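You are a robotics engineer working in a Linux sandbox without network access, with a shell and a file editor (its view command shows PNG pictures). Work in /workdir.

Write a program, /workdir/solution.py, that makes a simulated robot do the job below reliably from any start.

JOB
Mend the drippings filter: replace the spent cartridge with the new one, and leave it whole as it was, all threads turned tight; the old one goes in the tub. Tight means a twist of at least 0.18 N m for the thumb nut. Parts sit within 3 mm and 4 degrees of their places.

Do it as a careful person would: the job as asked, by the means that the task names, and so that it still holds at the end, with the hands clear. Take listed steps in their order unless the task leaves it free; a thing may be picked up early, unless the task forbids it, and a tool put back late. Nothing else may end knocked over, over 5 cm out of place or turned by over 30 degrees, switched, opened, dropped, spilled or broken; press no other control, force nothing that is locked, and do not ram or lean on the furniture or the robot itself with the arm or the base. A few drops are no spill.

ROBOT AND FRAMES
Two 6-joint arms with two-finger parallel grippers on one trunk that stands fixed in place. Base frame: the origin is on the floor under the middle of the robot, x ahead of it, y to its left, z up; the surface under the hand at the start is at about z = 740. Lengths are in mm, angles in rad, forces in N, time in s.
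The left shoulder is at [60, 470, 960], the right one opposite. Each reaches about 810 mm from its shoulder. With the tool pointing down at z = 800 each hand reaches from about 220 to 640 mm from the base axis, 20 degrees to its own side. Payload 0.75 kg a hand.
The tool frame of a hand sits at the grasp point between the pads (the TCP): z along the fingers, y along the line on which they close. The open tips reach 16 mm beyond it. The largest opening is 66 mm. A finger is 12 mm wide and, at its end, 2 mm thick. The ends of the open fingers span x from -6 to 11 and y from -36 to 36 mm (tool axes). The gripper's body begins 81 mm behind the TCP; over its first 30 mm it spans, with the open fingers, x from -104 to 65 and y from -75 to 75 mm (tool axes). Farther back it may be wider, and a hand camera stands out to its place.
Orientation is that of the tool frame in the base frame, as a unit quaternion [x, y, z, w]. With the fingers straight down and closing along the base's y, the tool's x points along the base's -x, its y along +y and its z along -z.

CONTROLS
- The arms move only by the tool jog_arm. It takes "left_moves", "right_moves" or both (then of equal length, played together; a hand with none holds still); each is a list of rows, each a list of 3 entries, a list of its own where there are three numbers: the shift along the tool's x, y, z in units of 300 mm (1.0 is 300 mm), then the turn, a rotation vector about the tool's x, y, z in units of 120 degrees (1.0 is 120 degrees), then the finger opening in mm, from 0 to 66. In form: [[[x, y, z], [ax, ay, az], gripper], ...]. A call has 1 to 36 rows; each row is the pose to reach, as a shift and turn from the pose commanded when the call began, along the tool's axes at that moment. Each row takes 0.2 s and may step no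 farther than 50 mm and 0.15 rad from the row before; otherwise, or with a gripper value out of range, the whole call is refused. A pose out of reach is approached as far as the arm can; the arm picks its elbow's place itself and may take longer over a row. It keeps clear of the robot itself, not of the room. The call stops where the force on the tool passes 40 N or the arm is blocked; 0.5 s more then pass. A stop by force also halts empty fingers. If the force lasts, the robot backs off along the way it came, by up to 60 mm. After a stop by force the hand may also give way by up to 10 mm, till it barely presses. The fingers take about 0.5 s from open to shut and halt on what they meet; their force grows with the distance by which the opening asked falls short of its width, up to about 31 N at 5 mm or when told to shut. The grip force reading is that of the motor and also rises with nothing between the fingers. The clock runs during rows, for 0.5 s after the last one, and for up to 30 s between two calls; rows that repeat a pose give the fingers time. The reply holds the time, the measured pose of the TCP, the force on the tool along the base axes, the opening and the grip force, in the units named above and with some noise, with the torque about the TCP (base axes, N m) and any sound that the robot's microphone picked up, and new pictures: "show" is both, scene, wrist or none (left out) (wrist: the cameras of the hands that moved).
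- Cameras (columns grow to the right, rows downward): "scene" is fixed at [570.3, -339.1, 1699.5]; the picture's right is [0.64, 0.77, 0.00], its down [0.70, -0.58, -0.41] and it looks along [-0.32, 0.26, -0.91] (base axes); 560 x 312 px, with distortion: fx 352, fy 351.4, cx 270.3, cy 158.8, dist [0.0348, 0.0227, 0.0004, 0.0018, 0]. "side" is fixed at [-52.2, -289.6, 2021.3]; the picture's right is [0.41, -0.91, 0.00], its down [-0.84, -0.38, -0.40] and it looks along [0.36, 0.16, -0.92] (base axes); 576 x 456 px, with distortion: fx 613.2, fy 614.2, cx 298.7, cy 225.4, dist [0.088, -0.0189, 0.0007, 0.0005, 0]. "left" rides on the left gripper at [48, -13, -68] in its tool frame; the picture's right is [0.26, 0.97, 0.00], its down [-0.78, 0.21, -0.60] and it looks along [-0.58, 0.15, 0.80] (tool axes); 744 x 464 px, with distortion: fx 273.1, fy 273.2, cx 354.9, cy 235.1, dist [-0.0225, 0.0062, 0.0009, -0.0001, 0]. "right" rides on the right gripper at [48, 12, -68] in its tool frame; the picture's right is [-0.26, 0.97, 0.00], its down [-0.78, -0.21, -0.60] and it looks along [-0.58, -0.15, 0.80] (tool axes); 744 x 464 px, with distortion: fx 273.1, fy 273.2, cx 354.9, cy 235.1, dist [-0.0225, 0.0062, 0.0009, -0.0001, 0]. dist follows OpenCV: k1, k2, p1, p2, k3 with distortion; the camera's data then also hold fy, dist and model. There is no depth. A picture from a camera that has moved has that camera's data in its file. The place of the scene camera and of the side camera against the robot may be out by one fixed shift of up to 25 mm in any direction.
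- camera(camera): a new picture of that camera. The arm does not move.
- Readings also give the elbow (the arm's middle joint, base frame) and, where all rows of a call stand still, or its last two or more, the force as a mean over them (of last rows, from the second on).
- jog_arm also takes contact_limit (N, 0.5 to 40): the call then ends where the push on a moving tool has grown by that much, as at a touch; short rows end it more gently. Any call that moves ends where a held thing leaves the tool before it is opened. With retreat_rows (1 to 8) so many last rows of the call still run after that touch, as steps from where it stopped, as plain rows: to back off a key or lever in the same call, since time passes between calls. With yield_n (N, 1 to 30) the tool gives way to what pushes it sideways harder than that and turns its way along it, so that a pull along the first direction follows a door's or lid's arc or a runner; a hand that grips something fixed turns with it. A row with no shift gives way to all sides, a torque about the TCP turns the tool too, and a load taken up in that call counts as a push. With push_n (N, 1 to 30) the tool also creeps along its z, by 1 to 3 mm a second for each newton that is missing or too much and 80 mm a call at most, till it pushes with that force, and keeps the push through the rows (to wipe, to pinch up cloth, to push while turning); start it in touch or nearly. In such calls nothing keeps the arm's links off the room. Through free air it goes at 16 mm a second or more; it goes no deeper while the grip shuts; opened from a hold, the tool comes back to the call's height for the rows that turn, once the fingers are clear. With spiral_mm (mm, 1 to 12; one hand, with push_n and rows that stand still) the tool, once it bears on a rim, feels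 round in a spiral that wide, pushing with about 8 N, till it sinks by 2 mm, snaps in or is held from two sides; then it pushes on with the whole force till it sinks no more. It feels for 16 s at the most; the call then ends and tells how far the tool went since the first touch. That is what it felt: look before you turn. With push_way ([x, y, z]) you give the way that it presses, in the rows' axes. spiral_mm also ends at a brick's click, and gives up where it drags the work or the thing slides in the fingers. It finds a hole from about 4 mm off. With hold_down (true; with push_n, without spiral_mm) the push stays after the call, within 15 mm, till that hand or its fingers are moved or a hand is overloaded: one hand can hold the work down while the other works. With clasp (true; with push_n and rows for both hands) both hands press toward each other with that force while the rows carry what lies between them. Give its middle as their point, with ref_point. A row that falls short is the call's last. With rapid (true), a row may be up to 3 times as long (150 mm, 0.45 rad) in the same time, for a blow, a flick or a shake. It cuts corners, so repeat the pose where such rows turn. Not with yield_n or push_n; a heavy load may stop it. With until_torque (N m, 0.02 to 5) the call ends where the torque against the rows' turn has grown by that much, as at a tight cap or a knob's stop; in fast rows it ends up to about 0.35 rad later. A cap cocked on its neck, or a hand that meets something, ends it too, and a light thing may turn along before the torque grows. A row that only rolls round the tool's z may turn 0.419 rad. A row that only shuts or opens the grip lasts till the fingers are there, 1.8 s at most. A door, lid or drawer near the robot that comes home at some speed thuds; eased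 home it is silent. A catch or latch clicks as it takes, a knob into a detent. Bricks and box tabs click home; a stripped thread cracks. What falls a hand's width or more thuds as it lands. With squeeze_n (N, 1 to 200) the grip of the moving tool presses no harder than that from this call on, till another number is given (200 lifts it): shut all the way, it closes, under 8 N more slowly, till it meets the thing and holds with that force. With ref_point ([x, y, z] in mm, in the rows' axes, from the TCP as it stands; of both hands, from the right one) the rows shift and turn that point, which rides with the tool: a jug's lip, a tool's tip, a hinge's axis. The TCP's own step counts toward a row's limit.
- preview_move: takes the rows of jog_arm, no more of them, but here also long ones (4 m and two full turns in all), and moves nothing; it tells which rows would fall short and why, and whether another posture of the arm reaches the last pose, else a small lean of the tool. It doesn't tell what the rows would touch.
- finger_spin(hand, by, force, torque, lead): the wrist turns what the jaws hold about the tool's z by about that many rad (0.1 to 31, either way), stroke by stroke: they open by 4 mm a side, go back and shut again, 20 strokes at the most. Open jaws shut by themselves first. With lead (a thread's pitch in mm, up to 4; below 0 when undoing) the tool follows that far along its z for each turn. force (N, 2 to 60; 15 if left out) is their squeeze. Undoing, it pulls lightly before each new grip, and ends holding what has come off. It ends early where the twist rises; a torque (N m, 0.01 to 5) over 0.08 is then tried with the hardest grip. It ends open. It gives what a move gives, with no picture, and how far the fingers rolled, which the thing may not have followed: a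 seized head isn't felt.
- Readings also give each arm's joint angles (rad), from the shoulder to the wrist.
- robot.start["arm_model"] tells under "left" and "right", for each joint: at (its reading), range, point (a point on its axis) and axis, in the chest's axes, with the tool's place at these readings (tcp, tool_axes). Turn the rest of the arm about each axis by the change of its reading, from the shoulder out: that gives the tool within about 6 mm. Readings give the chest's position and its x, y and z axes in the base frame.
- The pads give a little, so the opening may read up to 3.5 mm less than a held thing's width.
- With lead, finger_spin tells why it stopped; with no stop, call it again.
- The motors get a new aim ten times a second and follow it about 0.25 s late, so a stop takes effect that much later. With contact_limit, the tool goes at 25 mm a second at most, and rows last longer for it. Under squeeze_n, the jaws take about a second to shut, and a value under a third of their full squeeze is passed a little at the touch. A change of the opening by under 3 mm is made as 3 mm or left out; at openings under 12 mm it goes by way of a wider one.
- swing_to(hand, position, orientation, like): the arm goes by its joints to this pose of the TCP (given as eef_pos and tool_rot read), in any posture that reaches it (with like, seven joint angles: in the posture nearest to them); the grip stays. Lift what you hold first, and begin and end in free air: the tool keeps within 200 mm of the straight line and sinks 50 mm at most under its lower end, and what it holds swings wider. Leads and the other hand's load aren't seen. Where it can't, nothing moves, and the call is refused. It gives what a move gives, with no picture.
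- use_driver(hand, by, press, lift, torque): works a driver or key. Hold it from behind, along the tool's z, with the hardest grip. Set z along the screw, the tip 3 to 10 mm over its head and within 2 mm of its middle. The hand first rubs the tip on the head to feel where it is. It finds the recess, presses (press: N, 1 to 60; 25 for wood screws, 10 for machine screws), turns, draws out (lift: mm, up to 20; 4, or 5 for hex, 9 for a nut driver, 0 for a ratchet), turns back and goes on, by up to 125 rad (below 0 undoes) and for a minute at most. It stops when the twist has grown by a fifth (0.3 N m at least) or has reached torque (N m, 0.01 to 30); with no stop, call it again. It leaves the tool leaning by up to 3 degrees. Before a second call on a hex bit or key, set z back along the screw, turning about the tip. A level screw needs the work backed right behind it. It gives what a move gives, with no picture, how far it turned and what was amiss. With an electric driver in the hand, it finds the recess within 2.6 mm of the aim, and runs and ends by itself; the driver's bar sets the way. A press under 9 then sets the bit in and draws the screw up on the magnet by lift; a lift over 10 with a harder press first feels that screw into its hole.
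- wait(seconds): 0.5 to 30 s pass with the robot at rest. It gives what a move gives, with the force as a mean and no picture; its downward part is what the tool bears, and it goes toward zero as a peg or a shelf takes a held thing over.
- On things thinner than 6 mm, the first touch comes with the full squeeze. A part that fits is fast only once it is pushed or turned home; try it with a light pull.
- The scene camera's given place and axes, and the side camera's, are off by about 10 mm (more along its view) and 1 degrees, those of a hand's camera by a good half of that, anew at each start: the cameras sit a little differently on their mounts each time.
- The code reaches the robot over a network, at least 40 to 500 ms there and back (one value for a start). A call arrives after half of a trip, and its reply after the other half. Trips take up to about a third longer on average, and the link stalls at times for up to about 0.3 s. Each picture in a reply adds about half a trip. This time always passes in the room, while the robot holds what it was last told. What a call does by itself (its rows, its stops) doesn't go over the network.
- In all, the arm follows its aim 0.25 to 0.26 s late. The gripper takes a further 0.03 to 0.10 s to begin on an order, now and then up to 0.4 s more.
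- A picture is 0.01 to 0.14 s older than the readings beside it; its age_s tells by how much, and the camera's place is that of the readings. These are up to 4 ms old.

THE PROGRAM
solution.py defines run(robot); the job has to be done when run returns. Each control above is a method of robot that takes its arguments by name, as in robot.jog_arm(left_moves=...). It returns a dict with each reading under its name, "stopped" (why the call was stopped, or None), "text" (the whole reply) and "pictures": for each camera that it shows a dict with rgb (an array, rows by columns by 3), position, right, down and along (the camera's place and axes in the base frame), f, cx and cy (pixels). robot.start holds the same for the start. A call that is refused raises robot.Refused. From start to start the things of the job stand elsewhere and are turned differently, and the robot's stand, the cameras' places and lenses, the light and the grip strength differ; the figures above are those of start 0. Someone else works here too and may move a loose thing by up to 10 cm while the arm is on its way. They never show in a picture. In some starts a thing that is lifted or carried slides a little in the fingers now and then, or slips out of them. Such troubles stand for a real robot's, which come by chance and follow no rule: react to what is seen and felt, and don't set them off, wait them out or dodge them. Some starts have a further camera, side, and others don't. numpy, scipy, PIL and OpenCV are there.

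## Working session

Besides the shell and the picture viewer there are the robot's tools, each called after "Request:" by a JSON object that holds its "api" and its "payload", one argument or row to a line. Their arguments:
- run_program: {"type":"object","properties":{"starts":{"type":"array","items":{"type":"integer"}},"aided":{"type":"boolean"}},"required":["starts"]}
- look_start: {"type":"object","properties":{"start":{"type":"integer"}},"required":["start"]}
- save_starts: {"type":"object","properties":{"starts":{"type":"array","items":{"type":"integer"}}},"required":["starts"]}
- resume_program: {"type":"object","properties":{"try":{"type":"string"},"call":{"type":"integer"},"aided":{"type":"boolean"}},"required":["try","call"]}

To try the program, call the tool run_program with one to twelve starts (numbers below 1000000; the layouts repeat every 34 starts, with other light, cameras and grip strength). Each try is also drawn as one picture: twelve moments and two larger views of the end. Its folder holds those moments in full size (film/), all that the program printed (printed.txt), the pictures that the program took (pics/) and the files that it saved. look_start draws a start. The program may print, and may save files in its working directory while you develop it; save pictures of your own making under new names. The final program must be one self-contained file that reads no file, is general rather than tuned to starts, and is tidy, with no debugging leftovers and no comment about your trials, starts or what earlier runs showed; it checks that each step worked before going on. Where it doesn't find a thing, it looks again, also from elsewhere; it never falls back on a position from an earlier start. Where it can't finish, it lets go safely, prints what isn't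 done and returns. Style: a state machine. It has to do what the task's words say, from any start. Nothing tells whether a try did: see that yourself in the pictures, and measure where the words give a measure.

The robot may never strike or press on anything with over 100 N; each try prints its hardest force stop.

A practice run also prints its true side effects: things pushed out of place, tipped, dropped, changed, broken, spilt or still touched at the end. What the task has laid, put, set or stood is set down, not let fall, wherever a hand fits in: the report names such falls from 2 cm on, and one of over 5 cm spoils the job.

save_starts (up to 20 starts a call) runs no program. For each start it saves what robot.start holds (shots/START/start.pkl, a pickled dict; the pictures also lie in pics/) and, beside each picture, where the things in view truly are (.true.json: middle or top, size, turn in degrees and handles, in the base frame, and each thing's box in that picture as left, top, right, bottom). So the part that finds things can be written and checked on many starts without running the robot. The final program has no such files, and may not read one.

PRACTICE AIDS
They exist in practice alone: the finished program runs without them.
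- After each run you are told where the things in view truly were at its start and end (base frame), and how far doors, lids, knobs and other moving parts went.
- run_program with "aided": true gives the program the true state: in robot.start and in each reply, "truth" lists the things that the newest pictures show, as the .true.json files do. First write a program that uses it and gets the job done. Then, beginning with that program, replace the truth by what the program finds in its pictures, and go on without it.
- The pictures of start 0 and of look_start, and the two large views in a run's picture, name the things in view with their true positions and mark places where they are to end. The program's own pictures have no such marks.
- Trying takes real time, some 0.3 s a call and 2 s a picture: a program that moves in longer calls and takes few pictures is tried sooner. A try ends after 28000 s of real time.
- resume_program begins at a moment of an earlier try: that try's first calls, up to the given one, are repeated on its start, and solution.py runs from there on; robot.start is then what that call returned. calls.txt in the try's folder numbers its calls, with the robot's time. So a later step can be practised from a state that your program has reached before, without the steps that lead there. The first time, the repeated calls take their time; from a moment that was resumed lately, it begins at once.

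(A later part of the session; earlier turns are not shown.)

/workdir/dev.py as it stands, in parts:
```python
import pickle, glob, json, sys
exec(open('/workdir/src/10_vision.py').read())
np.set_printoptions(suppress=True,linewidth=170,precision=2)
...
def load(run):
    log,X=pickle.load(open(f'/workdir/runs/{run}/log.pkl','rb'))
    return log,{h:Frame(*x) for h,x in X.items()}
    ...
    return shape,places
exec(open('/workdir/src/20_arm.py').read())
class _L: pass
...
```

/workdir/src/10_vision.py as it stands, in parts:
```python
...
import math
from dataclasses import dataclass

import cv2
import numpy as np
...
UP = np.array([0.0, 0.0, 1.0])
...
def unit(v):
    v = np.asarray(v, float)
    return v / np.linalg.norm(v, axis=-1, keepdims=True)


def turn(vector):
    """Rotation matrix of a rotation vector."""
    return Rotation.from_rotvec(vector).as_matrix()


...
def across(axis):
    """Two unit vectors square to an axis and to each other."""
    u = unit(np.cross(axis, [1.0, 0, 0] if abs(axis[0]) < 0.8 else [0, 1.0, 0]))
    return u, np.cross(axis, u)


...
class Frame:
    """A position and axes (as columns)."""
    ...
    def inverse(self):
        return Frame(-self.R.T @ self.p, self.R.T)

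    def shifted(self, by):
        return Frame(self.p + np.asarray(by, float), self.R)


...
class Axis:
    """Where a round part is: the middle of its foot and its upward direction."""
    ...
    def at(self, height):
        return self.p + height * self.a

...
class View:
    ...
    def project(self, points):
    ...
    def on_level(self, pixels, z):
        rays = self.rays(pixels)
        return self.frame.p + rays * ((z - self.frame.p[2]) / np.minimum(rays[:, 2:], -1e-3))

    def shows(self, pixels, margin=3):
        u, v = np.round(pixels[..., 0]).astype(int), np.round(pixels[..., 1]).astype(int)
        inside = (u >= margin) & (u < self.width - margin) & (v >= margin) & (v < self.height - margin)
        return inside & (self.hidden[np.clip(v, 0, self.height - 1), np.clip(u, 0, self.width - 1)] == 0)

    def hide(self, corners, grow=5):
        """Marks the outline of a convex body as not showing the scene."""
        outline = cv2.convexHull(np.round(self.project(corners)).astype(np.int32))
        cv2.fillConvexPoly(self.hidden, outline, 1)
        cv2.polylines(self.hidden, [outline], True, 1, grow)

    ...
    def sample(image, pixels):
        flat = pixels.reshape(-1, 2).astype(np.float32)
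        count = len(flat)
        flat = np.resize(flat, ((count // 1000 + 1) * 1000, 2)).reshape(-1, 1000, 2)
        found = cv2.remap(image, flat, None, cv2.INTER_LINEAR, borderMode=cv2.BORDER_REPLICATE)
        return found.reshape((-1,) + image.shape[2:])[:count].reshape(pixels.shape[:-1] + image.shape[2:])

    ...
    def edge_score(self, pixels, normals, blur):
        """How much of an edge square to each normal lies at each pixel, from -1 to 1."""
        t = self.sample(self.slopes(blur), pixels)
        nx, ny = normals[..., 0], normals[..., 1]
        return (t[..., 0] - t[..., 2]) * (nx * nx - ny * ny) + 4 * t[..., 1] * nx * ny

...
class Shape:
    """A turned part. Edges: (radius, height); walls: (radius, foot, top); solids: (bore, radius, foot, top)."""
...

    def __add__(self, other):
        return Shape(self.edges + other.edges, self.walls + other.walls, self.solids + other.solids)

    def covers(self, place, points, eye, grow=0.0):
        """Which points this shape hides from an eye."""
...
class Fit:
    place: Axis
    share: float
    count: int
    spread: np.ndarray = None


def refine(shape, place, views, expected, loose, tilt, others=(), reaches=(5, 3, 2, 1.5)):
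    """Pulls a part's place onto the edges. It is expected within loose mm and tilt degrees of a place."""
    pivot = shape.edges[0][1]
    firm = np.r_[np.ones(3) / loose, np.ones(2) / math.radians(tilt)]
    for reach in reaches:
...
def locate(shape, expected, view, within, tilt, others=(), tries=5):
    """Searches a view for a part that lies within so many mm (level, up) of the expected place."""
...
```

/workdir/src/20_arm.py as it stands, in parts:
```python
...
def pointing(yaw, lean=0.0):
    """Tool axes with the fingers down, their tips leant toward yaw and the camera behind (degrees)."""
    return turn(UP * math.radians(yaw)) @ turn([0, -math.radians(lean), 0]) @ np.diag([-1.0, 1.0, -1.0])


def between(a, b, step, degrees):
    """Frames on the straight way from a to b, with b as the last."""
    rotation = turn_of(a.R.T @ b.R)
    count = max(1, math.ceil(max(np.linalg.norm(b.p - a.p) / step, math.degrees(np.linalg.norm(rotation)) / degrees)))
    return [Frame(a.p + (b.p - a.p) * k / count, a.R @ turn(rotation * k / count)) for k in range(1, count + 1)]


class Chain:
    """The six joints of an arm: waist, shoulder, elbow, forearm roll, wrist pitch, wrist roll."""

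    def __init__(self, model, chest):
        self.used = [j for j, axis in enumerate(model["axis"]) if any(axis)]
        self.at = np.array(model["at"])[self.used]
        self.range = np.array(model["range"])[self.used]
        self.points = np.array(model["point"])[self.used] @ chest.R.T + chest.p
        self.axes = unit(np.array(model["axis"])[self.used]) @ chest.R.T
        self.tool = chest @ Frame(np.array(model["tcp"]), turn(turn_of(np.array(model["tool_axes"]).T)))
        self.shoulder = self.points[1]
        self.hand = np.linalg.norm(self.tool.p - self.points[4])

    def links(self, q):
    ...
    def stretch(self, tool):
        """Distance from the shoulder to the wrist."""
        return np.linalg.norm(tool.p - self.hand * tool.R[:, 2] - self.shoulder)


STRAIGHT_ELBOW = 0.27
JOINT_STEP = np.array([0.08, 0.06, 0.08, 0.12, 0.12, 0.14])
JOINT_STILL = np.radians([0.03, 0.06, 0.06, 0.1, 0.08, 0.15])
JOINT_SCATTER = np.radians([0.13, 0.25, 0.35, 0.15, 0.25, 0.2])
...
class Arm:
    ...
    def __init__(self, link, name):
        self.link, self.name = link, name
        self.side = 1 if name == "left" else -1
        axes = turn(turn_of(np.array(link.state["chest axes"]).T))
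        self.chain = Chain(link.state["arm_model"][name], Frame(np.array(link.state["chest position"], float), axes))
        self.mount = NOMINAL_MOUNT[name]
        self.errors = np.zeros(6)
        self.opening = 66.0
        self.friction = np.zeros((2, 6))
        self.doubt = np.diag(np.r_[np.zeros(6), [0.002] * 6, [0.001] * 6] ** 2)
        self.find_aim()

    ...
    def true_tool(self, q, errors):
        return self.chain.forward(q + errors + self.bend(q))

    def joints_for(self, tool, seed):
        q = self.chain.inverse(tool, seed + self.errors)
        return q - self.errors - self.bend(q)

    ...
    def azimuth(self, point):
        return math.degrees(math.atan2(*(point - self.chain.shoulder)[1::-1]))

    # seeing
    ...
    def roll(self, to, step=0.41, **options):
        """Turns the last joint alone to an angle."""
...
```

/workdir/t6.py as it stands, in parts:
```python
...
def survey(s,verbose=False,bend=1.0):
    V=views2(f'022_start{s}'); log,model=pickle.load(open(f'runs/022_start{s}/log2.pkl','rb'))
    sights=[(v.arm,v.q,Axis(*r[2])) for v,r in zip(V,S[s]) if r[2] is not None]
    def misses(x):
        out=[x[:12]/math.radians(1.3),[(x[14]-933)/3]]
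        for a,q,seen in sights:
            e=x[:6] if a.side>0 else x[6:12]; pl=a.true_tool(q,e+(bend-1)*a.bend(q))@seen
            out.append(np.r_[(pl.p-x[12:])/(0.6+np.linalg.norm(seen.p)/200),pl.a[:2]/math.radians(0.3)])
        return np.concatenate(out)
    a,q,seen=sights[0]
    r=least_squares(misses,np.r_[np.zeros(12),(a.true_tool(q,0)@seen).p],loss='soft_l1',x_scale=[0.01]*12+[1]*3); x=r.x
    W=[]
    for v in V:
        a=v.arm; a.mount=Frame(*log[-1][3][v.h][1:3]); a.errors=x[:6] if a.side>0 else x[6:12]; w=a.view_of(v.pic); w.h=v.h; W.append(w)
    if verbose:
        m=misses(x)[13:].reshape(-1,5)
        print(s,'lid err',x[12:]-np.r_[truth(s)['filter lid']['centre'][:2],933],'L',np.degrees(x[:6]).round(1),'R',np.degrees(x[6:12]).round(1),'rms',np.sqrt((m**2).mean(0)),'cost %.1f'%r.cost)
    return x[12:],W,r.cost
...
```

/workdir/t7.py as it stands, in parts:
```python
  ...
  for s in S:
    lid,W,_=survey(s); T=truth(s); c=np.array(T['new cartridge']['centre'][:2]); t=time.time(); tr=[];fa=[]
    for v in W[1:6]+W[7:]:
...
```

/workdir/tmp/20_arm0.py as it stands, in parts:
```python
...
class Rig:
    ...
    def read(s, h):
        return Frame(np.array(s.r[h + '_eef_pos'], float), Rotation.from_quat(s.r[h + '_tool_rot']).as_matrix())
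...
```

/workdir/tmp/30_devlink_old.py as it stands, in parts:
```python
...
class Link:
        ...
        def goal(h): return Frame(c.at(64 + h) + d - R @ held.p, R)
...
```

View /workdir/tmp/m.png

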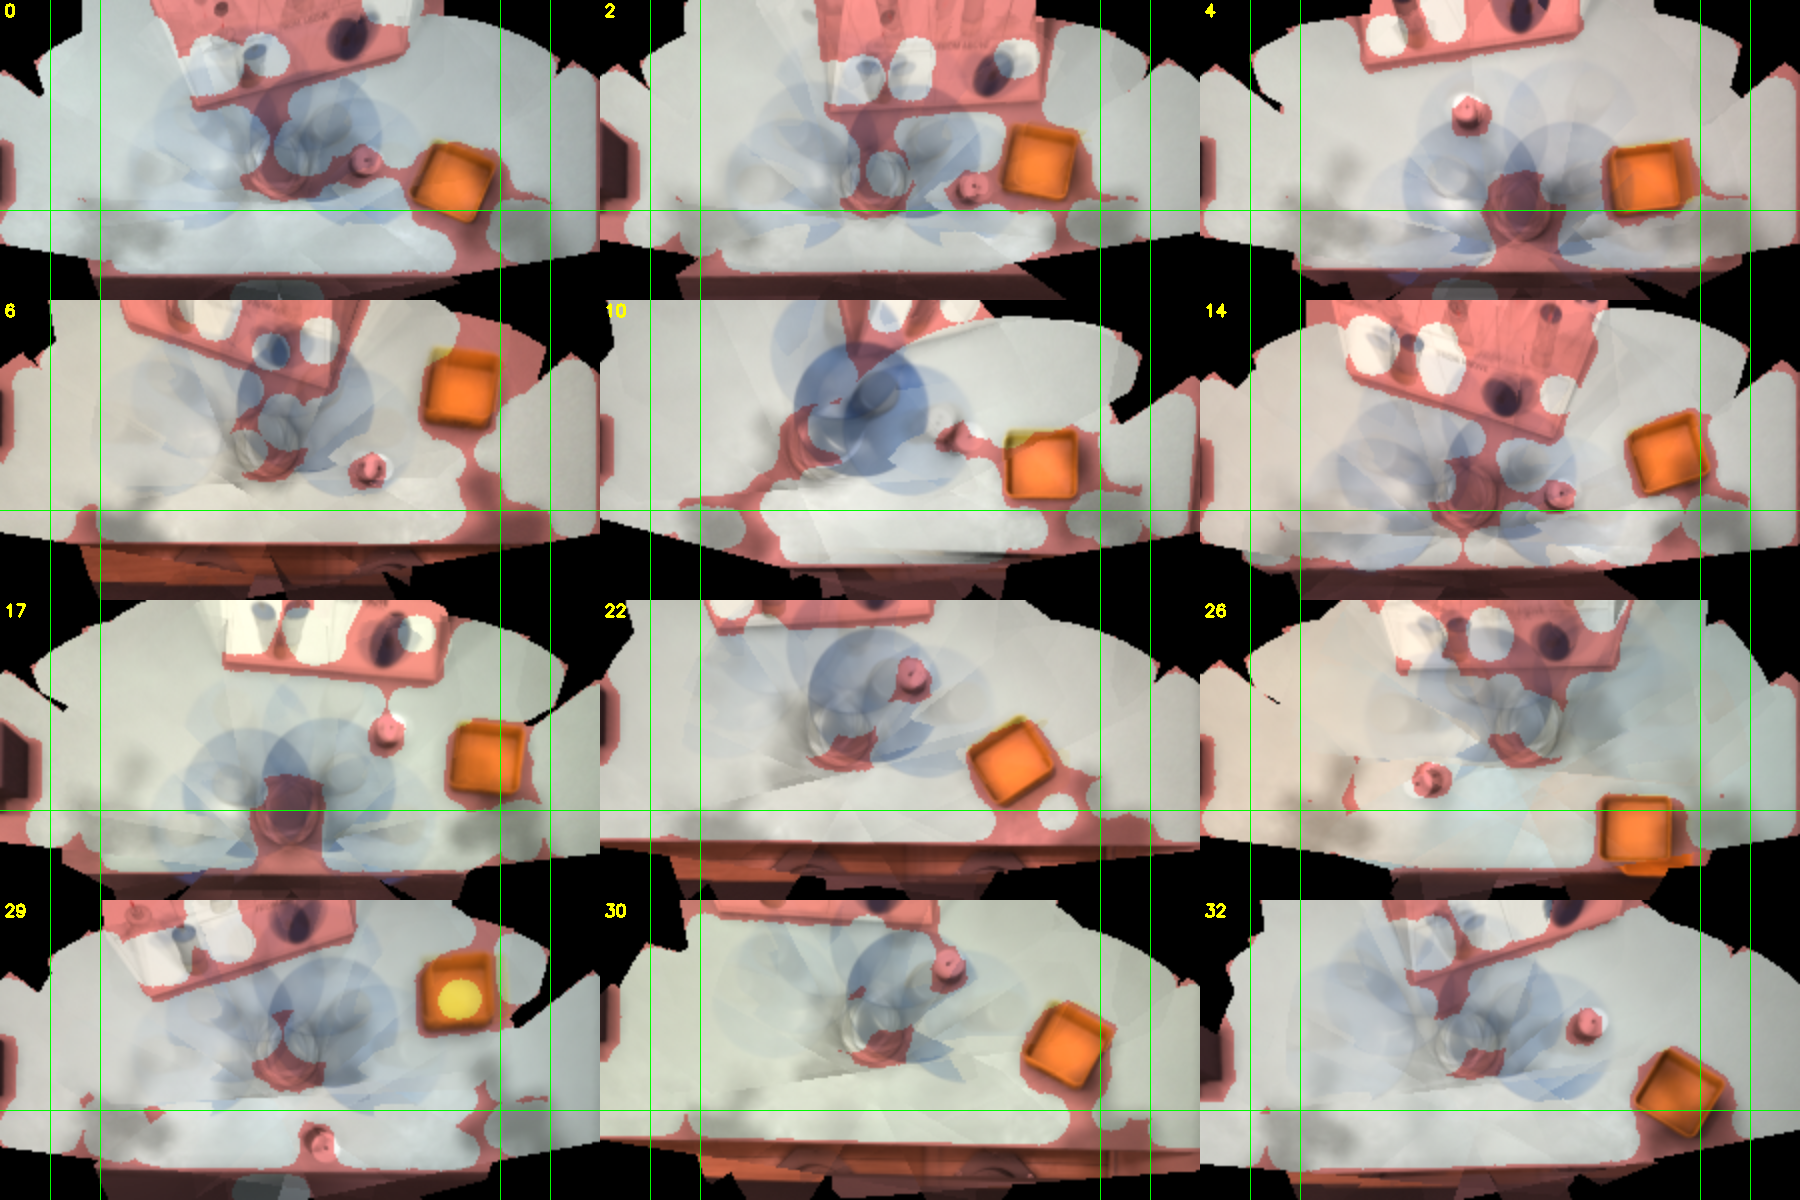

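```bash
cd /workdir && python - <<'EOF'
s=open('src/10_vision.py').read()
s=s.replace("from dataclasses import dataclass\n","from dataclasses import dataclass\nfrom enum import Enum, auto\n")
s=s.replace('''    def hide(self, corners, grow=5):''','''    def covers(self, points, farthest=650):
        """Which points lie in the picture, near enough to be made out."""
        way = points - self.frame.p
        return self.shows(self.project(points)) & (way @ self.frame.R[:, 2] > 30) & (np.linalg.norm(way, axis=-1) < farthest)

    def tint(self):
        """How much bluer (above 0) or yellower (below 0) each pixel is than the room."""
        rgb = cv2.GaussianBlur(self.rgb.astype(np.float32), (0, 0), 1.5) + 6
        blue, bright = np.log(rgb[..., 2] / rgb[..., 0]), rgb.sum(2)
        return blue - np.median(blue[bright >= np.median(bright)])

    def hide(self, corners, grow=5):''')
s=s.replace('''    def __add__(self, other):
        return Shape(''','''    def bulk(self):
        """The shape as something that only hides what lies behind it."""
        return Shape((), (), self.solids)

    def __add__(self, other):
        return Shape(''')
s=s.replace('''    spread: np.ndarray = None

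''','''    spread: np.ndarray = None

    @property
    def good(self):
        return self.share > 0.45 and self.count >= 25

''')
s+='''

def scan(shape, view, level, others=(), tries=5):
    """The likeliest places, in all that a view shows, of a part that stands on a level."""
    radius, height = shape.edges[0]
    grid = level_grid(level + height).reshape(-1, 3)
    grid = grid[view.covers(grid)]
    if not len(grid):
        return []
    angle = np.linspace(0, 2 * np.pi, 24, endpoint=False)
    out = np.c_[np.cos(angle), np.sin(angle), 0 * angle]
    pixels, normals = view.normals(grid[:, None] + radius * out, np.cross(UP, out))
    score = (view.edge_score(pixels, normals, 1.5) * view.shows(pixels)).mean(1)
    fits = []
    for _ in range(tries):
        guess = Axis(grid[score.argmax()] - height * UP, UP)
        fits.append(refine(shape, guess, [view], guess, np.array([8, 8, 4]), 1.5, others, (7, 5, 3, 2, 1.5)))
        score[np.linalg.norm(grid - guess.at(height), axis=1) < 15] = -1
    return fits


def level_grid(z):
    """Points over the whole working area at a height, CELL mm apart."""
    x, y = np.mgrid[120:720:CELL, -600:600:CELL]
    return np.dstack([x, y, np.full(x.shape, z)])


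CELL = 4.0
'''
open('src/10_vision.py','w').write(s)

s=open('src/20_arm.py').read()
s=s.replace('''    return turn(UP * math.radians(yaw)) @ turn(''','''    return turn(np.multiply.outer(np.radians(yaw), UP)) @ turn(''')
s=s.replace('''        self.hand = np.linalg.norm(self.tool.p - self.points[4])
''','''        upper = self.points[2] - self.shoulder
        self.upper, self.fore = np.linalg.norm(upper), np.linalg.norm(self.points[4] - self.points[2])
        self.hand = np.linalg.norm(self.tool.p - self.points[4])
        self.lowest = math.atan2(upper[2], np.cross(self.axes[1], UP) @ upper) + self.at[1] - self.range[1, 1]
''')
s=s.replace('''        return np.linalg.norm(tool.p - self.hand * tool.R[:, 2] - self.shoulder)
''','''        return np.linalg.norm(tool.p - self.hand * tool.R[..., 2] - self.shoulder, axis=-1)

    def strain(self, tool):
        """How awkward tool frames are: infinite where the elbow, the shoulder or the wrist would be at its end."""
        reach = tool.p - self.hand * tool.R[..., 2] - self.shoulder
        stretch, out = np.linalg.norm(reach, axis=-1), unit(reach * [1, 1, 0])
        rise = np.arcsin(reach[..., 2] / stretch)
        bend = np.arccos(np.clip(stretch / (self.upper + self.fore), 0, 1))
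        spare = np.degrees(rise + bend - self.lowest)
        pitch = np.degrees(rise - bend + np.arctan2(-tool.R[..., 2, 2], (tool.R[..., 2] * out).sum(-1)))
        cost = beyond(stretch - 540, 30) + beyond(10 - spare, 5) + beyond(35 - pitch, 10)
        return np.where((stretch > FULL_STRETCH) | (spare < 3.5) | (pitch < 18), np.inf, cost)
''')
s=s.replace("STRAIGHT_ELBOW = 0.27\n","STRAIGHT_ELBOW = 0.27\nEASY_STRETCH, FULL_STRETCH = 590, 602.5\n")
s=s.replace('''class Chain:''','''def beyond(excess, scale):
    """A cost that sets in where a limit is passed."""
    return (np.maximum(excess, 0) / scale) ** 2


class Chain:''')
s=s.replace('''        self.opening = 66.0
''','''        self.opening = 66.0
        self.rest = Frame(np.array([240, 380 * self.side, 1090.0]), pointing(-15 * self.side))
''')
s=s.replace('''        return math.degrees(math.atan2(*(point - self.chain.shoulder)[1::-1]))
''','''        way = point - self.chain.shoulder
        return np.degrees(np.arctan2(way[..., 1], way[..., 0]))

    def eased(self, tool):
        """A frame in free air brought into easy reach, by leaning the fingers outward or else by drawing back."""
        out = unit((tool.p - self.chain.shoulder) * [1, 1, 0])
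        for _ in range(60):
            if self.chain.stretch(tool) < EASY_STRETCH:
                break
            if tool.R[:, 2] @ out < 0.55:
                tool = Frame(tool.p, turn(np.cross(out, UP) * 0.02) @ tool.R)
            else:
                tool = tool.shifted(-5 * out)
        return tool
''')
open('src/20_arm.py','w').write(s)
EOF
cat > src/30_parts.py <<'EOF'


# ------------------------------------------------------------------ the filter's parts

@dataclass(frozen=True, eq=False)
class Part:
    """A part of the filter. Its own heights count from its foot; seat and entry from the crock's step."""
    name: str
    shape: Shape
    radius: float
    height: float
    seat: float         # where its foot is when it is in place
    entry: float        # where its foot is when it meets what guides it there
    band: float         # the height at which the pads take it
    pad: tuple          # where that point of its axis then lies, in the left tool's frame
    width: float        # the fingers' gap when they hold it
    opening: float
    leans: tuple = (0, 15, 30)
    yaws: tuple = (0, -35, 35, -70, 70)

    @property
    def on_rod(self):
        return self.entry == ROD_TIP

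    def grasp(self, foot, R, side):
        """The tool's frame that holds the part when its foot is at a point."""
        return Frame(foot + self.band * UP - R @ (np.array(self.pad) * [1, side, 1]), R)


STEP_HEIGHT, ROD_TIP, NUT_TRAVEL = 88.0, 64.0, 6.2
CROCK = Shape(((63, -8.2), (50.9, -8.2), (48.6, 0)), (), ((0, 62, -88, -8.2), (0, 48.5, -8, 0), (0, 27.6, 0, 5.5)))
SEAL = Shape(((28.1, 5.1), (28.1, 0.2)))
CARTRIDGE = Shape(((26, 34), (26, 0.3), (26, 31), (3.8, 34)), ((26, 3, 31),), ((0, 25.5, 0, 34),))

LID = Part("filter lid",
           Shape(((58, 9.5), (13.7, 39.5), (14.7, 28.4)), ((14.3, 29, 39),),
                 ((0, 14, 29, 39), (0, 57.8, 8, 9.5), (0, 35, 8, 14))),
           58.5, 40, 97, 105, 34, (3, 0, 4), 28.8, 56)
BASKET = Part("strainer basket",
              Shape(((58.4, 28.5), (47.7, 28.5), (43.5, 3), (7, 25.7), (6.8, 3)), ((7, 3.5, 25.5),),
                    ((47.7, 58.3, 25.5, 28.5), (0, 7, 3, 25.7), (45, 48, 0.5, 25.5), (0, 45, 0.5, 3))),
              58.5, 28.5, 76.5, 102, 18, (3, 0, 6.5), 13.0, 38)
SLEEVE = Part("hopper sleeve",
              Shape(((54.3, 110), (52.5, 110), (54.6, 0.5), (52.5, 0.2)), ((54.3, 5, 105),), ((52.5, 54.3, 0, 110),)),
              54.5, 110, -8.2, 0, 102, (3, -53.3, 0), 3.2, 32, (0,), (0, 30, 60, 90))
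NUT = Part("thumb nut",
           Shape(((14.1, 14.5), (13.8, 5.8), (3.2, 15.2)), ((14, 6, 14),), ((0, 13.6, 5.8, 14.5),)),
           14.5, 15, 52, ROD_TIP, 10, (3, 0, 6.5), 26.2, 42, (0,))
DISC = Part("clamp disc",
            Shape(((28.2, 3.1), (28.3, 0.1), (11, 12), (11, 3.2)), ((11, 3.5, 11.5),), ((0, 27.8, 0, 3), (0, 10.8, 3, 12))),
            28.5, 12, 40, ROD_TIP, 8, (3, 0, 11.5), 21.6, 42, (0,))
SPENT = Part("spent cartridge", CARTRIDGE, 26.5, 34, 6, ROD_TIP, 22, (3, 0, 5), 51.2, 66)
NEW = Part("new cartridge", CARTRIDGE, 26.5, 34, 6, ROD_TIP, 22, (3, 0, 5), 51.2, 66)

WHOLE = (LID.shape.raised(LID.seat) + Shape(((63, -8.2), (55, -7.7)), (), ((0, 54.3, -8, 105),)) + CROCK.bulk())
TUB_RADIUS, TUB_FLOOR, TUB_HEIGHT = 88.0, 4.0, 40.0
LEAFLET_HALF, LEAFLET_BACK, LEAFLET_HEIGHT = 210.0, 135.0, 265.0


# ------------------------------------------------------------------ finding things

def find_whole_filter(view):
    """The closed filter, by its blue lid; the place is that of the crock's step."""
    blue = ((view.tint() > 0.45) & (view.hidden == 0)).astype(np.uint8)
    _, _, stats, middles = cv2.connectedComponentsWithStats(blue)
    for k in 1 + np.argsort(-stats[1:, cv2.CC_STAT_AREA])[:3]:
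        guess = view.on_level(middles[k], TABLE_ABOUT + STEP_HEIGHT + LID.entry)[0] - 8 * UP
        if stats[k, cv2.CC_STAT_AREA] > 150 and np.linalg.norm(guess - view.frame.p) < 600:
            step = locate(LID.shape, Axis(guess, UP), view, (40, 30), 6, tries=6).place.raised(-LID.seat)
            fit = refine(WHOLE, step, [view], step, 10, 5, reaches=(9, 6, 4, 3, 2, 1.5))
            if fit.share > 0.6 and fit.count > 80:
                return fit.place
    return None


def find_tub(views, table, others=()):
    """The middle of the yellow tub's floor: upright lines through it are yellow at both ends in every view."""
    ends = np.array([level_grid(table + TUB_FLOOR), level_grid(table + TUB_HEIGHT)])
    votes = np.zeros(ends.shape[1:3])
    for view in views:
        yellow, seen = view.sample(view.tint(), view.project(ends)) < -0.6, view.covers(ends, 900)
        for shape, place in others:
            seen &= ~shape.covers(place, ends.reshape(-1, 3), view.frame.p, 2.0).reshape(seen.shape)
        near = (550 / np.linalg.norm(ends[1] - view.frame.p, axis=2)) ** 2
        votes += near * ((yellow & seen).all(0) * 1.0 - (~yellow & seen).any(0))
    votes = np.clip(votes, -1, 1).astype(np.float32)
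    cells = np.mgrid[-104:105:CELL, -104:105:CELL].transpose(1, 2, 0)
    best, middle = 0.4, None
    for yaw in np.radians(np.arange(0, 90, 6)):
        out = np.abs(cells @ turn(UP * yaw)[:2, :2]).max(2)
        inside, around = out < 60, (out > 64) & (out < 80)
        kernel = (2 * inside / inside.sum() - around / around.sum()) / 3
        score = cv2.filter2D(votes, -1, kernel.astype(np.float32), borderType=cv2.BORDER_CONSTANT)
        if score.max() > best:
            best, middle = score.max(), ends[0].reshape(-1, 3)[score.argmax()]
    return middle


def find_leaflet(views, table):
    """The frame at the middle of the leaning leaflet's foot, with x pointing behind it."""
    corners = np.array([(0, -LEAFLET_HALF, 1), (0, LEAFLET_HALF, 1), (LEAFLET_BACK, LEAFLET_HALF, LEAFLET_HEIGHT),
                        (LEAFLET_BACK, -LEAFLET_HALF, LEAFLET_HEIGHT)])
    sides = np.roll(corners, -1, 0) - corners
    outline = np.vstack([corners + sides * (k + 0.5) / 12 for k in range(12)])
    tangents = np.tile(unit(sides), (12, 1))

    def best_of(middle, spans, steps, blur):
        x, y, yaws = (m + np.arange(-span, span + 1e-6, step) for m, span, step in zip(middle, spans, steps))
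        feet = np.array([(a, b, table) for a in x for b in y])
        scores = np.zeros((len(yaws), len(feet)))
        for row, R in zip(scores, turn(np.outer(np.radians(yaws), UP))):
            for view in views:
                pixels, normals = view.normals(feet[:, None] + outline @ R.T, tangents @ R.T)
                row += (view.edge_score(pixels, normals, blur) * view.shows(pixels)).mean(1) / len(views)
        row, column = np.unravel_index(scores.argmax(), scores.shape)
        return (*feet[column, :2], yaws[row]), scores.max()

    rough, _ = best_of((580, 0, 0), (180, 252, 36), (10, 14, 3), 3)
    (x, y, yaw), score = best_of(rough, (9, 12, 2), (3, 4, 1), 1.5)
    return Frame(np.array([x, y, table]), turn(UP * math.radians(yaw))) if score > 0.15 else None


def find_bare_table(views, table):
    """A map of where some view shows a good patch of plain, light surface."""
    grid = level_grid(table)
    bare, near, patch = np.zeros(grid.shape[:2], np.uint8), np.ones((3, 3)), disc_of(36)
    for view in views:
        top = view.sample(cv2.GaussianBlur(view.tone, (0, 0), 1.0), view.project(grid))
        rough = (cv2.dilate(top, near) - cv2.erode(top, near)).max(2)
        plain = view.covers(grid) & (rough < 0.055) & (top.mean(2) > 0.65)
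        bare |= cv2.morphologyEx(plain.astype(np.uint8), cv2.MORPH_OPEN, patch)
    return bare


def disc_of(radius):
    size = 2 * round(radius / CELL) + 1
    return cv2.getStructuringElement(cv2.MORPH_ELLIPSE, (size, size))


def fit_joint_errors(arms, sightings):
    """Sets the arms' reading errors so that all sightings show one upright filter; gives its place."""
    def misses(values):
        errors, step = dict(zip(arms, values[3:].reshape(-1, 6))), values[:3]
        out = [values[3:] / math.radians(1.3), [(step[2] - STEP_HEIGHT - TABLE_ABOUT) / 3]]
        for arm, q, seen in sightings:
            place = arm.true_tool(q, errors[arm]) @ seen
            loose = 0.6 + np.linalg.norm(seen.at(LID.seat)) / 200
            out.append(np.r_[(place.at(LID.seat) - LID.seat * UP - step) / loose, place.a[:2] / math.radians(0.3)])
        return np.concatenate(out)

    arm, q, seen = sightings[0]
    start = np.concatenate([(arm.true_tool(q, arm.errors) @ seen).p] + [arm.errors for arm in arms])
    values = least_squares(misses, start, loss="soft_l1", x_scale=[1] * 3 + [0.01] * (len(start) - 3)).x
    for arm, errors in zip(arms, values[3:].reshape(-1, 6)):
        arm.errors = errors
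    return Axis(values[:3], UP)


TABLE_ABOUT = 740.0
EOF
cat > src/40_world.py <<'EOF'


# ------------------------------------------------------------------ the work place, and ways through it

class Where(Enum):
    FILTER = auto()
    TABLE = auto()
    TUB = auto()
    HAND = auto()
    LOST = auto()


@dataclass
class Move:
    """One carry of a part: by which arm, how the tool is turned at both ends, and where to."""
    part: Part
    arm: Arm
    lean: float
    pick_yaw: float
    to: Where
    foot: np.ndarray
    put_yaw: float


HOVER = 42.0


def hand_points(opening):
    """Points on the hull of the fingers, the camera, the gripper's body and the wrist, in the tool's frame."""
    fingers = [(x, side * (opening / 2 + y), z) for side in (-1, 1) for x, y, z in
               ((-4, 3, 16), (10, 3, 16), (-14, 16, -15), (16, 16, -15), (-26, 25, -45), (26, 25, -45))]
    body = [(x, y, -81) for x in np.linspace(-104, 65, 6) for y in np.linspace(-75, 75, 5)]
    back = [(x, y, -150) for x in (-104, -20, 65) for y in (-75, 0, 75)]
    wrist = [(x, y, -200) for x in (-45, 45) for y in (-45, 45)]
    return np.array(fingers + [(68, -35, -55), (68, 35, -55)] + body + back + wrist, float)


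def foot_points(part, place):
    u, v = across(place.a)
    angle = np.linspace(0, 2 * np.pi, 12, endpoint=False)[:, None]
    return np.vstack([place.p + radius * (np.cos(angle) * u + np.sin(angle) * v)
                      for radius in (part.radius, part.radius / 2)] + [place.p])


class World:
    """What is known of the table and the things on it."""

    def __init__(self):
        self.table = TABLE_ABOUT
        self.filter = self.tub = self.leaflet = self.bare = None
        self.where = {part: Where.FILTER for part in (SPENT, DISC, NUT, SLEEVE, BASKET, LID)} | {NEW: Where.LOST}
        self.places = {}

    def parts(self, where):
        return [part for part in self.where if self.where[part] is where]

    def place(self, part):
        return self.filter.raised(part.seat) if self.where[part] is Where.FILTER else self.places[part]

    def top(self, without=None):
        """The filter's height over the crock's step."""
        return max([ROD_TIP] + [part.seat + part.height for part in self.parts(Where.FILTER) if part is not without])

    def filter_shape(self, also=()):
        """The filter as it stands. Of the parts that have play on the rod, only those named show edges."""
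        mounted = self.parts(Where.FILTER)
        shape = CROCK + SEAL
        for part in mounted:
            raised = part.shape.raised(part.seat)
            shape += raised if part in also or not part.on_rod else raised.bulk()
        return shape

    def hiding(self, without=None):
        """Shapes and places of all that can hide a part."""
        things = [(part.shape, self.place(part)) for part in self.parts(Where.FILTER) + self.parts(Where.TABLE)
                  if part is not without]
        return things + [(CROCK, self.filter)]

    def room(self, points, ignore=()):
        """How far points are from everything on the table, but for the things to ignore."""
        posts = [(self.places[part].p, part.radius, part.height) for part in self.parts(Where.TABLE) if part not in ignore]
        if Where.FILTER not in ignore:
            posts += [(self.filter.p, 64, 0), (self.filter.p, 20, ROD_TIP)]
            posts += [(self.filter.p, part.radius, part.seat + part.height) for part in self.parts(Where.FILTER)]
        if self.tub is not None and Where.TUB not in ignore:
            posts.append((self.tub, TUB_RADIUS, TUB_HEIGHT - TUB_FLOOR))
        x, y, z = np.moveaxis(points, -1, 0)
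        room = np.full(x.shape, 200.0)
        for foot, radius, height in posts:
            room = np.minimum(room, np.maximum(np.hypot(x - foot[0], y - foot[1]) - radius, z - foot[2] - height))
        if self.leaflet is not None:
            x, y, z = np.moveaxis((points - self.leaflet.p) @ self.leaflet.R, -1, 0)
            before = (z * LEAFLET_BACK - x * LEAFLET_HEIGHT) / math.hypot(LEAFLET_BACK, LEAFLET_HEIGHT)
            room = np.minimum(room, np.max([before, np.abs(y) - LEAFLET_HALF, z - LEAFLET_HEIGHT], 0) - 8)
        return room

    def route(self, arm, goal, load):
        """Frames from the tool to a goal: the straight way, raised where the hand or its load needs room."""
        frames = [arm.tool] + between(arm.tool, goal, 25, 8)
        hull = np.vstack([hand_points(arm.gap), load])
        lifts = np.arange(0, 330, 8.0)
        need = []
        for frame in frames:
            points = frame.p + hull @ frame.R.T + lifts[:, None, None] * UP
            room = np.minimum(self.room(points), points[..., 2] - self.table).min(1)
            need.append(lifts[np.argmax(np.minimum(room, 20))])
        along = np.linalg.norm([(frame.p - goal.p)[:2] for frame in frames], axis=1)
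        raised = np.max(np.array(need) - 1.2 * np.maximum(np.abs(along - along[:, None]) - 26, 0), 1)
        return [arm.eased(frame.shifted(lift * UP)) for frame, lift in zip(frames, raised)] + [goal]

    # choosing arm, lean, turn and parking spot

    def site(self, part, arm, lean, where, feet):
        """For each place of a part's foot: the cost of the best grasp there, and that grasp's yaw."""
        lift = self.top(part) - part.seat + 4 if where is Where.FILTER else 0
        if where is Where.FILTER and part.on_rod:
            lift = ROD_TIP - part.seat + 3
        hull, costs, yaws = hand_points(part.opening), [], []
        for offset in part.yaws:
            yaws.append(arm.azimuth(feet) + arm.side * offset)
            tool = part.grasp(feet, pointing(yaws[-1], lean), arm.side)
            cost = np.maximum(arm.chain.strain(tool), arm.chain.strain(tool.shifted(lift * UP))) + (offset / 70) ** 2
            near = np.isfinite(cost)
            points = tool.p[near, None] + hull @ tool.R[near].transpose(0, 2, 1)
            room = self.room(points, (part, where)).min(1)
            cost[near] += np.where(room < 4, np.inf, beyond(35 - room, 10))
            costs.append(cost + (lean / 25) ** 2)
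        best = np.argmin(costs, 0), np.arange(len(feet))
        return np.array(costs)[best], np.array(yaws)[best]

    def spots(self, part):
        """Places on the table where a part could stand, and what speaks against each."""
        grid = level_grid(self.table)
        patch = disc_of(part.radius + 15).astype(np.float32)
        clutter = cv2.filter2D(1.0 - self.bare.astype(np.float32), -1, patch / patch.sum())
        feet, clutter = grid[::4, ::4].reshape(-1, 3), clutter[::4, ::4].ravel()
        around = foot_points(part, Axis(np.zeros(3), UP))
        room = np.min([self.room(feet[:, None] + around - 60 * UP * (k == 0), (part,)).min(1) for k in (0,)], 0)
        cost = 25 * clutter + beyond(45 - room, 12) + np.linalg.norm(feet - self.filter.p, axis=1) / 400
        wanted = [self.places[other].p for other in (NEW, SPENT) if other is not part and self.where[other] is Where.TABLE]
        for foot in wanted + [self.tub] * (self.where[SPENT] is not Where.TUB):
            apart = np.linalg.norm((feet - foot)[:, :2], axis=1) - part.radius
            cost += beyond((160 if part.height > 60 else 80) - apart, 12)
        usable = (room > 15) & (clutter < 0.3) & (feet[:, 0] > 240 + part.radius / 2) & (np.abs(feet[:, 1]) < 500 - part.radius)
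        return feet[usable], cost[usable]

    def plan(self, part, arms, to, busy):
        """The best next move of a part: straight to where it is to go, or else onto the table on the way there."""
        source = self.where[part]
        last = Where.FILTER if to is Where.TABLE else to
        end = self.tub if last is Where.TUB else self.filter.at(part.seat)
        feet, against = self.spots(part)
        holds = [(arm, lean) for arm in arms for lean in part.leans]
        picks = [self.site(part, *hold, source, self.place(part).p[None]) for hold in holds]
        stops = [self.site(part, *hold, Where.TABLE, feet) for hold in holds]
        ends = [self.site(part, *hold, last, end[None]) for hold in holds]
        onward = np.min([stop[0] + final[0] for stop, final in zip(stops, ends)], 0)
        options = []
        for (arm, lean), (first, yaw), stop, final in zip(holds, picks, stops, ends):
            first = first[0] + 0.5 * (arm is not busy)
            if to is not Where.TABLE:
                options.append((first + final[0][0], Move(part, arm, lean, yaw[0], to, end, final[1][0])))
            if len(feet):
                total = first + stop[0] + against + onward + RELAY_COST
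                k = total.argmin()
                options.append((total[k], Move(part, arm, lean, yaw[0], Where.TABLE, feet[k], stop[1][k])))
        cost, move = min(options, key=lambda option: option[0], default=(np.inf, None))
        return move if np.isfinite(cost) else None


RELAY_COST = 5.0
EOF
cat > tplan.py <<'EOF'
exec(''.join(open(f).read() for f in('src/10_vision.py','src/20_arm.py','src/30_parts.py','src/40_world.py')))
import pickle,glob,json,sys,time
np.set_printoptions(suppress=True,precision=0)
def truth(s):
    T={}
    for f in glob.glob(f'shots/{s%34}/pics/*.true.json'):
        for t in json.load(open(f))['things']:
            if 'centre' in t: T[t['name']]=t
    return T
LEAF={0:(560,0,14),2:(503,-70,3),4:(620,50,10),6:(607,140,-19),10:(654,-114,15),14:(500,95,-18),17:(573,-62,-5),22:(673,148,4),26:(584,-14,1),29:(596,92,18),30:(683,144,-4),32:(627,-38,21),18:(550,51,-8),25:(555,-41,-9),27:(566,-83,0)}
TUB={1:(467,-313),6:(525,-317),21:(480,-280)}
STEPS=[(p,Where.TABLE) for p in(LID,BASKET,SLEEVE,NUT,DISC)]+[(SPENT,Where.TUB)]+[(p,Where.FILTER) for p in(NEW,DISC,NUT,SLEEVE,BASKET,LID)]
class FA(Arm):
    tool=None; gap=50
for s in map(int,sys.argv[1:]) if len(sys.argv)>1 else range(34):
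    T=truth(s); st=pickle.load(open(f'shots/{s}/start.pkl','rb')); l=type('L',(),{})(); l.state=st; arms=[FA(l,h) for h in('left','right')]
    w=World(); f=np.array(T['filter lid']['centre'][:2]); w.filter=Axis(np.r_[f,828.],UP); c=np.array(T['new cartridge']['centre'][:2]); w.places[NEW]=Axis(np.r_[c,740.],UP); w.where[NEW]=Where.TABLE
    w.tub=np.r_[T['tub']['centre'][:2] if 'tub' in T else TUB[s],744.]; x,y,yaw=LEAF.get(s,(max(f[0]+130,c[0]+75,520),0,0)); w.leaflet=Frame(np.array([x,y,740.]),turn(UP*math.radians(yaw)))
    g=level_grid(740); w.bare=((g[...,0]>235)&(g[...,1]<520)).astype(np.uint8); busy=None; out=[]; t=time.time(); worst=[999,0,9,0]
    for a in arms: a.tool=a.rest
    def trav(a,goal,load,tag):
        path=w.route(a,goal,load); fr=[]
        for p in path: fr+=between(fr[-1] if fr else a.tool,p,10,3)
        hull=np.vstack([hand_points(a.gap),load]); q=a.joints_for(a.tool,a.q)
        for p in fr:
            q=a.joints_for(p,q); r=w.room(p.p+hull@p.R.T).min()
            if r<worst[0]: worst[0]=r; worst[3]=tag
            worst[1]=max(worst[1],a.chain.stretch(p)); worst[2]=min(worst[2],q[4])
        a.tool=goal
    for part,to in STEPS:
        for k in range(3):
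            m=w.plan(part,arms,to,busy)
            if not m: out.append(part.name+' FAIL'); break
            a=m.arm
            if busy and busy is not a: trav(busy,busy.rest,np.zeros((0,3)),'rest')
            busy=a; src=w.where[part]; G=part.grasp(w.place(part).p,pointing(m.pick_yaw,m.lean),a.side); a.gap=part.opening; trav(a,a.eased(G.shifted(HOVER*UP)),np.zeros((0,3)),'to '+part.name)
            held=G.inverse()@w.place(part); lift=w.top(part)-part.seat+10 if src is Where.FILTER else 30; w.where[part]=Where.HAND; a.tool=a.eased(G.shifted(lift*UP)); a.gap=part.width
            P=part.grasp(m.foot,pointing(m.put_yaw,m.lean),a.side); up=w.top()-part.seat+15 if m.to is Where.FILTER else 55 if m.to is Where.TUB else 25
            trav(a,a.eased(P.shifted(up*UP)),foot_points(part,held),'with '+part.name); w.where[part]=m.to; w.places[part]=Axis(m.foot,UP); a.tool=a.eased(P.shifted(HOVER*UP))
            out.append('%s:%s%d%s'%(part.name.split()[0][:3] if part in(NEW,SPENT) else part.name.split()[1][:3],a.name[0].upper(),m.lean,'(%d,%d)'%tuple(m.foot[:2]) if m.to is Where.TABLE else ''))
            if m.to is to: break
    print(s,*out,'| room %.0f %s str %.0f pitch %.2f %.0fs'%(worst[0],worst[3],worst[1],worst[2],time.time()-t))
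EOF
python tplan.py
```

```text
0 lid:L15(552,376) bas:L15(344,216) sle:L0(392,376) nut:L0(264,-56) dis:L0(632,456) spe:R15 new:R15 dis:L0 nut:L0 sle:L0 bas:L15 lid:L15 | room 9 rest str 590 pitch 0.65 2s
1 lid:L15(552,328) bas:L15(312,104) sle:L0(408,264) nut:L0(440,424) dis:L0(600,456) spe:L15(280,-120) spe:R0 new:L15 dis:L0 nut:L0 sle:L0 bas:L15 lid:L15 | room 4 to clamp disc str 590 pitch 0.59 2s
2 lid:L0(392,248) bas:L0(552,296) sle:L0(328,392) nut:L0(488,440) dis:L0(584,424) spe:R15 new:R15 dis:L0 nut:L0 sle:L0 bas:L0 lid:L0 | room 9 rest str 583 pitch 0.59 2s
3 lid:L15(552,360) bas:L15(360,216) sle:L0(392,376) nut:L0(264,-40) dis:L0(632,456) spe:R30 new:R30 dis:L0 nut:L0 sle:L0 bas:L15 lid:L15 | room 9 rest str 586 pitch 0.05 2s
4 lid:R0(472,-136) bas:R0(552,-280) sle:R0(504,-440) nut:R0(312,-456) dis:L0(376,136) spe:R0 new:L15 dis:L0 nut:R0 sle:R0 bas:R0 lid:R0 | room 4 to clamp disc str 588 pitch 0.50 2s
5 lid:R0(584,-360) bas:R0(312,-440) sle:L0(312,184) nut:R0(440,-456) dis:R0(472,-136) spe:R0 new:L15 dis:R0 nut:R0 sle:L0 bas:R0 lid:R0 | room 9 rest str 590 pitch 0.53 2s
6 lid:L15(488,248) bas:L15(568,440) sle:L0(328,232) nut:L0(264,8) dis:L0(424,392) spe:R30 new:R30 dis:L0 nut:L0 sle:L0 bas:L15 lid:L15 | room 9 rest str 585 pitch 0.61 2s
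7 lid:L0(424,280) bas:L0(568,360) sle:L0(312,392) nut:L0(472,472) dis:L0(280,-8) spe:R30 new:R30 dis:L0 nut:L0 sle:L0 bas:L0 lid:L0 | room 9 rest str 584 pitch 0.65 3s
8 lid:R15(552,-360) bas:L15(568,344) sle:R0(328,-424) nut:R0(264,-248) dis:R0(472,-456) spe:R0 new:L15 dis:R0 nut:R0 sle:R0 bas:L15 lid:R15 | room 9 rest str 580 pitch 0.58 2s
9 lid:L0(472,328) bas:L0(312,24) sle:L0(312,312) nut:L0(440,472) dis:L0(584,424) spe:L15(280,-104) spe:R15 new:L30 dis:L0 nut:L0 sle:L0 bas:L0 lid:L0 | room 4 to clamp disc str 578 pitch 0.55 2s
10 lid:L0(456,328) bas:L0(312,-8) sle:L0(312,392) nut:L0(568,296) dis:L0(584,392) spe:L15(264,-120) spe:R0 new:R15(440,-24) new:L15 dis:L0 nut:L0 sle:L0 bas:L0 lid:L0 | room 4 to clamp disc str 586 pitch 0.75 2s
11 lid:L15(456,168) bas:L0(328,264) sle:L0(472,328) nut:L0(600,472) dis:L0(360,456) spe:R15 new:R30 dis:L0 nut:L0 sle:L0 bas:L0 lid:L15 | room 9 rest str 579 pitch 0.59 2s
12 lid:L0(408,312) bas:L0(568,360) sle:L0(312,440) nut:L0(264,-8) dis:L0(472,456) spe:L30 new:L30 dis:L0 nut:L0 sle:L0 bas:L0 lid:L0 | room 4 to clamp disc str 580 pitch 0.61 2s
13 lid:L0(424,200) bas:L0(376,360) sle:L0(536,328) nut:L0(296,232) dis:L0(440,456) spe:R15 new:R15 dis:L0 nut:L0 sle:L0 bas:L0 lid:L0 | room 9 rest str 570 pitch 0.59 2s
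14 lid:L0(376,248) bas:L0(392,408) sle:L0(568,408) nut:L0(264,264) dis:L0(280,344) spe:R15 new:R15 dis:L0 nut:L0 sle:L0 bas:L0 lid:L0 | room 9 rest str 580 pitch 0.51 2s
15 lid:L0(392,248) bas:L0(504,360) sle:L0(328,392) nut:L0(600,472) dis:L0(280,200) spe:R15 new:R15 dis:L0 nut:L0 sle:L0 bas:L0 lid:L0 | room 9 rest str 585 pitch 0.67 2s
16 lid:L0(376,296) bas:L0(536,360) sle:L0(312,440) nut:L0(600,472) dis:L0(456,456) spe:R30 new:L15 dis:L0 nut:L0 sle:L0 bas:L0 lid:L0 | room 4 to clamp disc str 568 pitch 0.70 2s
17 lid:L0(424,152) bas:L0(312,264) sle:L0(488,296) nut:L0(408,472) dis:L0(584,456) spe:R0 new:R15 dis:L0 nut:L0 sle:L0 bas:L0 lid:L0 | room 9 rest str 586 pitch 0.62 2s
18 lid:L0(408,296) bas:L0(536,392) sle:L0(312,424) nut:L0(264,-24) dis:L0(632,456) spe:R30 new:L30 dis:L0 nut:L0 sle:L0 bas:L0 lid:L0 | room 4 to clamp disc str 586 pitch 0.65 2s
19 lid:R0(600,-440) bas:R0(296,-232) sle:R0(296,-440) nut:R0(456,-472) dis:L0(392,152) spe:R0 new:R0 dis:L0 nut:R0 sle:R0 bas:R0 lid:R0 | room 9 rest str 589 pitch 0.67 2s
20 lid:L0(392,232) bas:L0(408,392) sle:L0(552,328) nut:L0(296,296) dis:L0(296,456) spe:R15 new:R30 dis:L0 nut:L0 sle:L0 bas:L0 lid:L0 | room 9 rest str 572 pitch 0.49 2s
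21 lid:L15(312,-72) bas:L15(552,328) sle:L0(424,216) nut:L0(264,40) dis:L0(424,392) spe:R30 new:R30 dis:L0 nut:L0 sle:L0 bas:L15 lid:L15 | room 9 rest str 590 pitch 0.65 2s
22 lid:L0(504,296) bas:L0(312,8) sle:L0(344,296) nut:L0(472,440) dis:L0(552,456) spe:L15(264,-104) spe:R0 new:R30(264,136) new:L0 dis:L0 nut:L0 sle:L0 bas:L0 lid:L0 | room 5 to clamp disc str 582 pitch 0.70 3s
23 lid:L0(360,248) bas:L0(472,360) sle:L0(312,408) nut:L0(584,392) dis:L0(536,456) spe:R30 new:R15 dis:L0 nut:L0 sle:L0 bas:L0 lid:L0 | room 7 with spent cartridge str 563 pitch 0.52 2s
24 lid:R0(568,-360) bas:R0(440,-168) sle:R0(680,-440) nut:R0(472,-472) dis:R0(280,-456) spe:R0 new:R15 dis:R0 nut:R0 sle:R0 bas:R0 lid:R0 | room 4 to clamp disc str 590 pitch 0.46 2s
25 lid:L0(440,248) bas:L0(392,408) sle:L0(568,344) nut:L0(312,264) dis:L0(280,344) spe:R30 new:R30 dis:L0 nut:L0 sle:L0 bas:L0 lid:L0 | room 9 rest str 566 pitch 0.51 2s
26 lid:R15(552,-344) bas:R15(296,8) sle:R0(424,-440) nut:R0(456,-232) dis:R0(280,-120) spe:R15 new:L30 dis:R0 nut:R0 sle:R0 bas:R15 lid:R15 | room 9 rest str 590 pitch 0.65 2s
27 lid:L15(504,248) bas:L15(616,360) sle:L0(360,184) nut:L0(408,344) dis:L0(488,392) spe:R15 new:R15 dis:L0 nut:L0 sle:L0 bas:L15 lid:L15 | room 9 rest str 575 pitch 0.59 2s
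28 lid:L15(472,216) bas:L15(584,328) sle:L0(312,248) nut:L0(472,360) dis:L0(392,408) spe:R30 new:R30 dis:L0 nut:L0 sle:L0 bas:L15 lid:L15 | room 9 rest str 577 pitch 0.61 2s
29 lid:L15(408,200) bas:L15(536,440) sle:L0(312,328) nut:L0(424,472) dis:L0(280,152) spe:R15 new:L15 dis:L0 nut:L0 sle:L0 bas:L15 lid:L15 | room 4 to clamp disc str 590 pitch 0.62 2s
30 lid:L15(504,232) bas:L15(312,-40) sle:L0(312,200) nut:L0(408,344) dis:L0(504,376) spe:R30 new:R30 dis:L0 nut:L0 sle:L0 bas:L15 lid:L15 | room 9 rest str 589 pitch 0.52 2s
31 lid:L15(488,216) bas:L15(584,344) sle:L0(328,232) nut:L0(264,-24) dis:L0(440,376) spe:R30 new cartridge FAIL dis:L0 nut:L0 sle:L0 bas:L15 lid:L15 | room 15 with clamp disc str 583 pitch 0.65 2s
32 lid:L15(504,264) bas:L15(616,376) sle:L0(344,232) nut:L0(264,8) dis:L0(424,392) spe:R30 new:R30 dis:L0 nut:L0 sle:L0 bas:L15 lid:L15 | room 9 rest str 590 pitch 0.63 2s
33 lid:L15(552,360) bas:L15(408,184) sle:L0(312,312) nut:L0(440,456) dis:L0(280,120) spe:R15 new:R15 dis:L0 nut:L0 sle:L0 bas:L15 lid:L15 | room 9 rest str 590 pitch 0.60 2s
```

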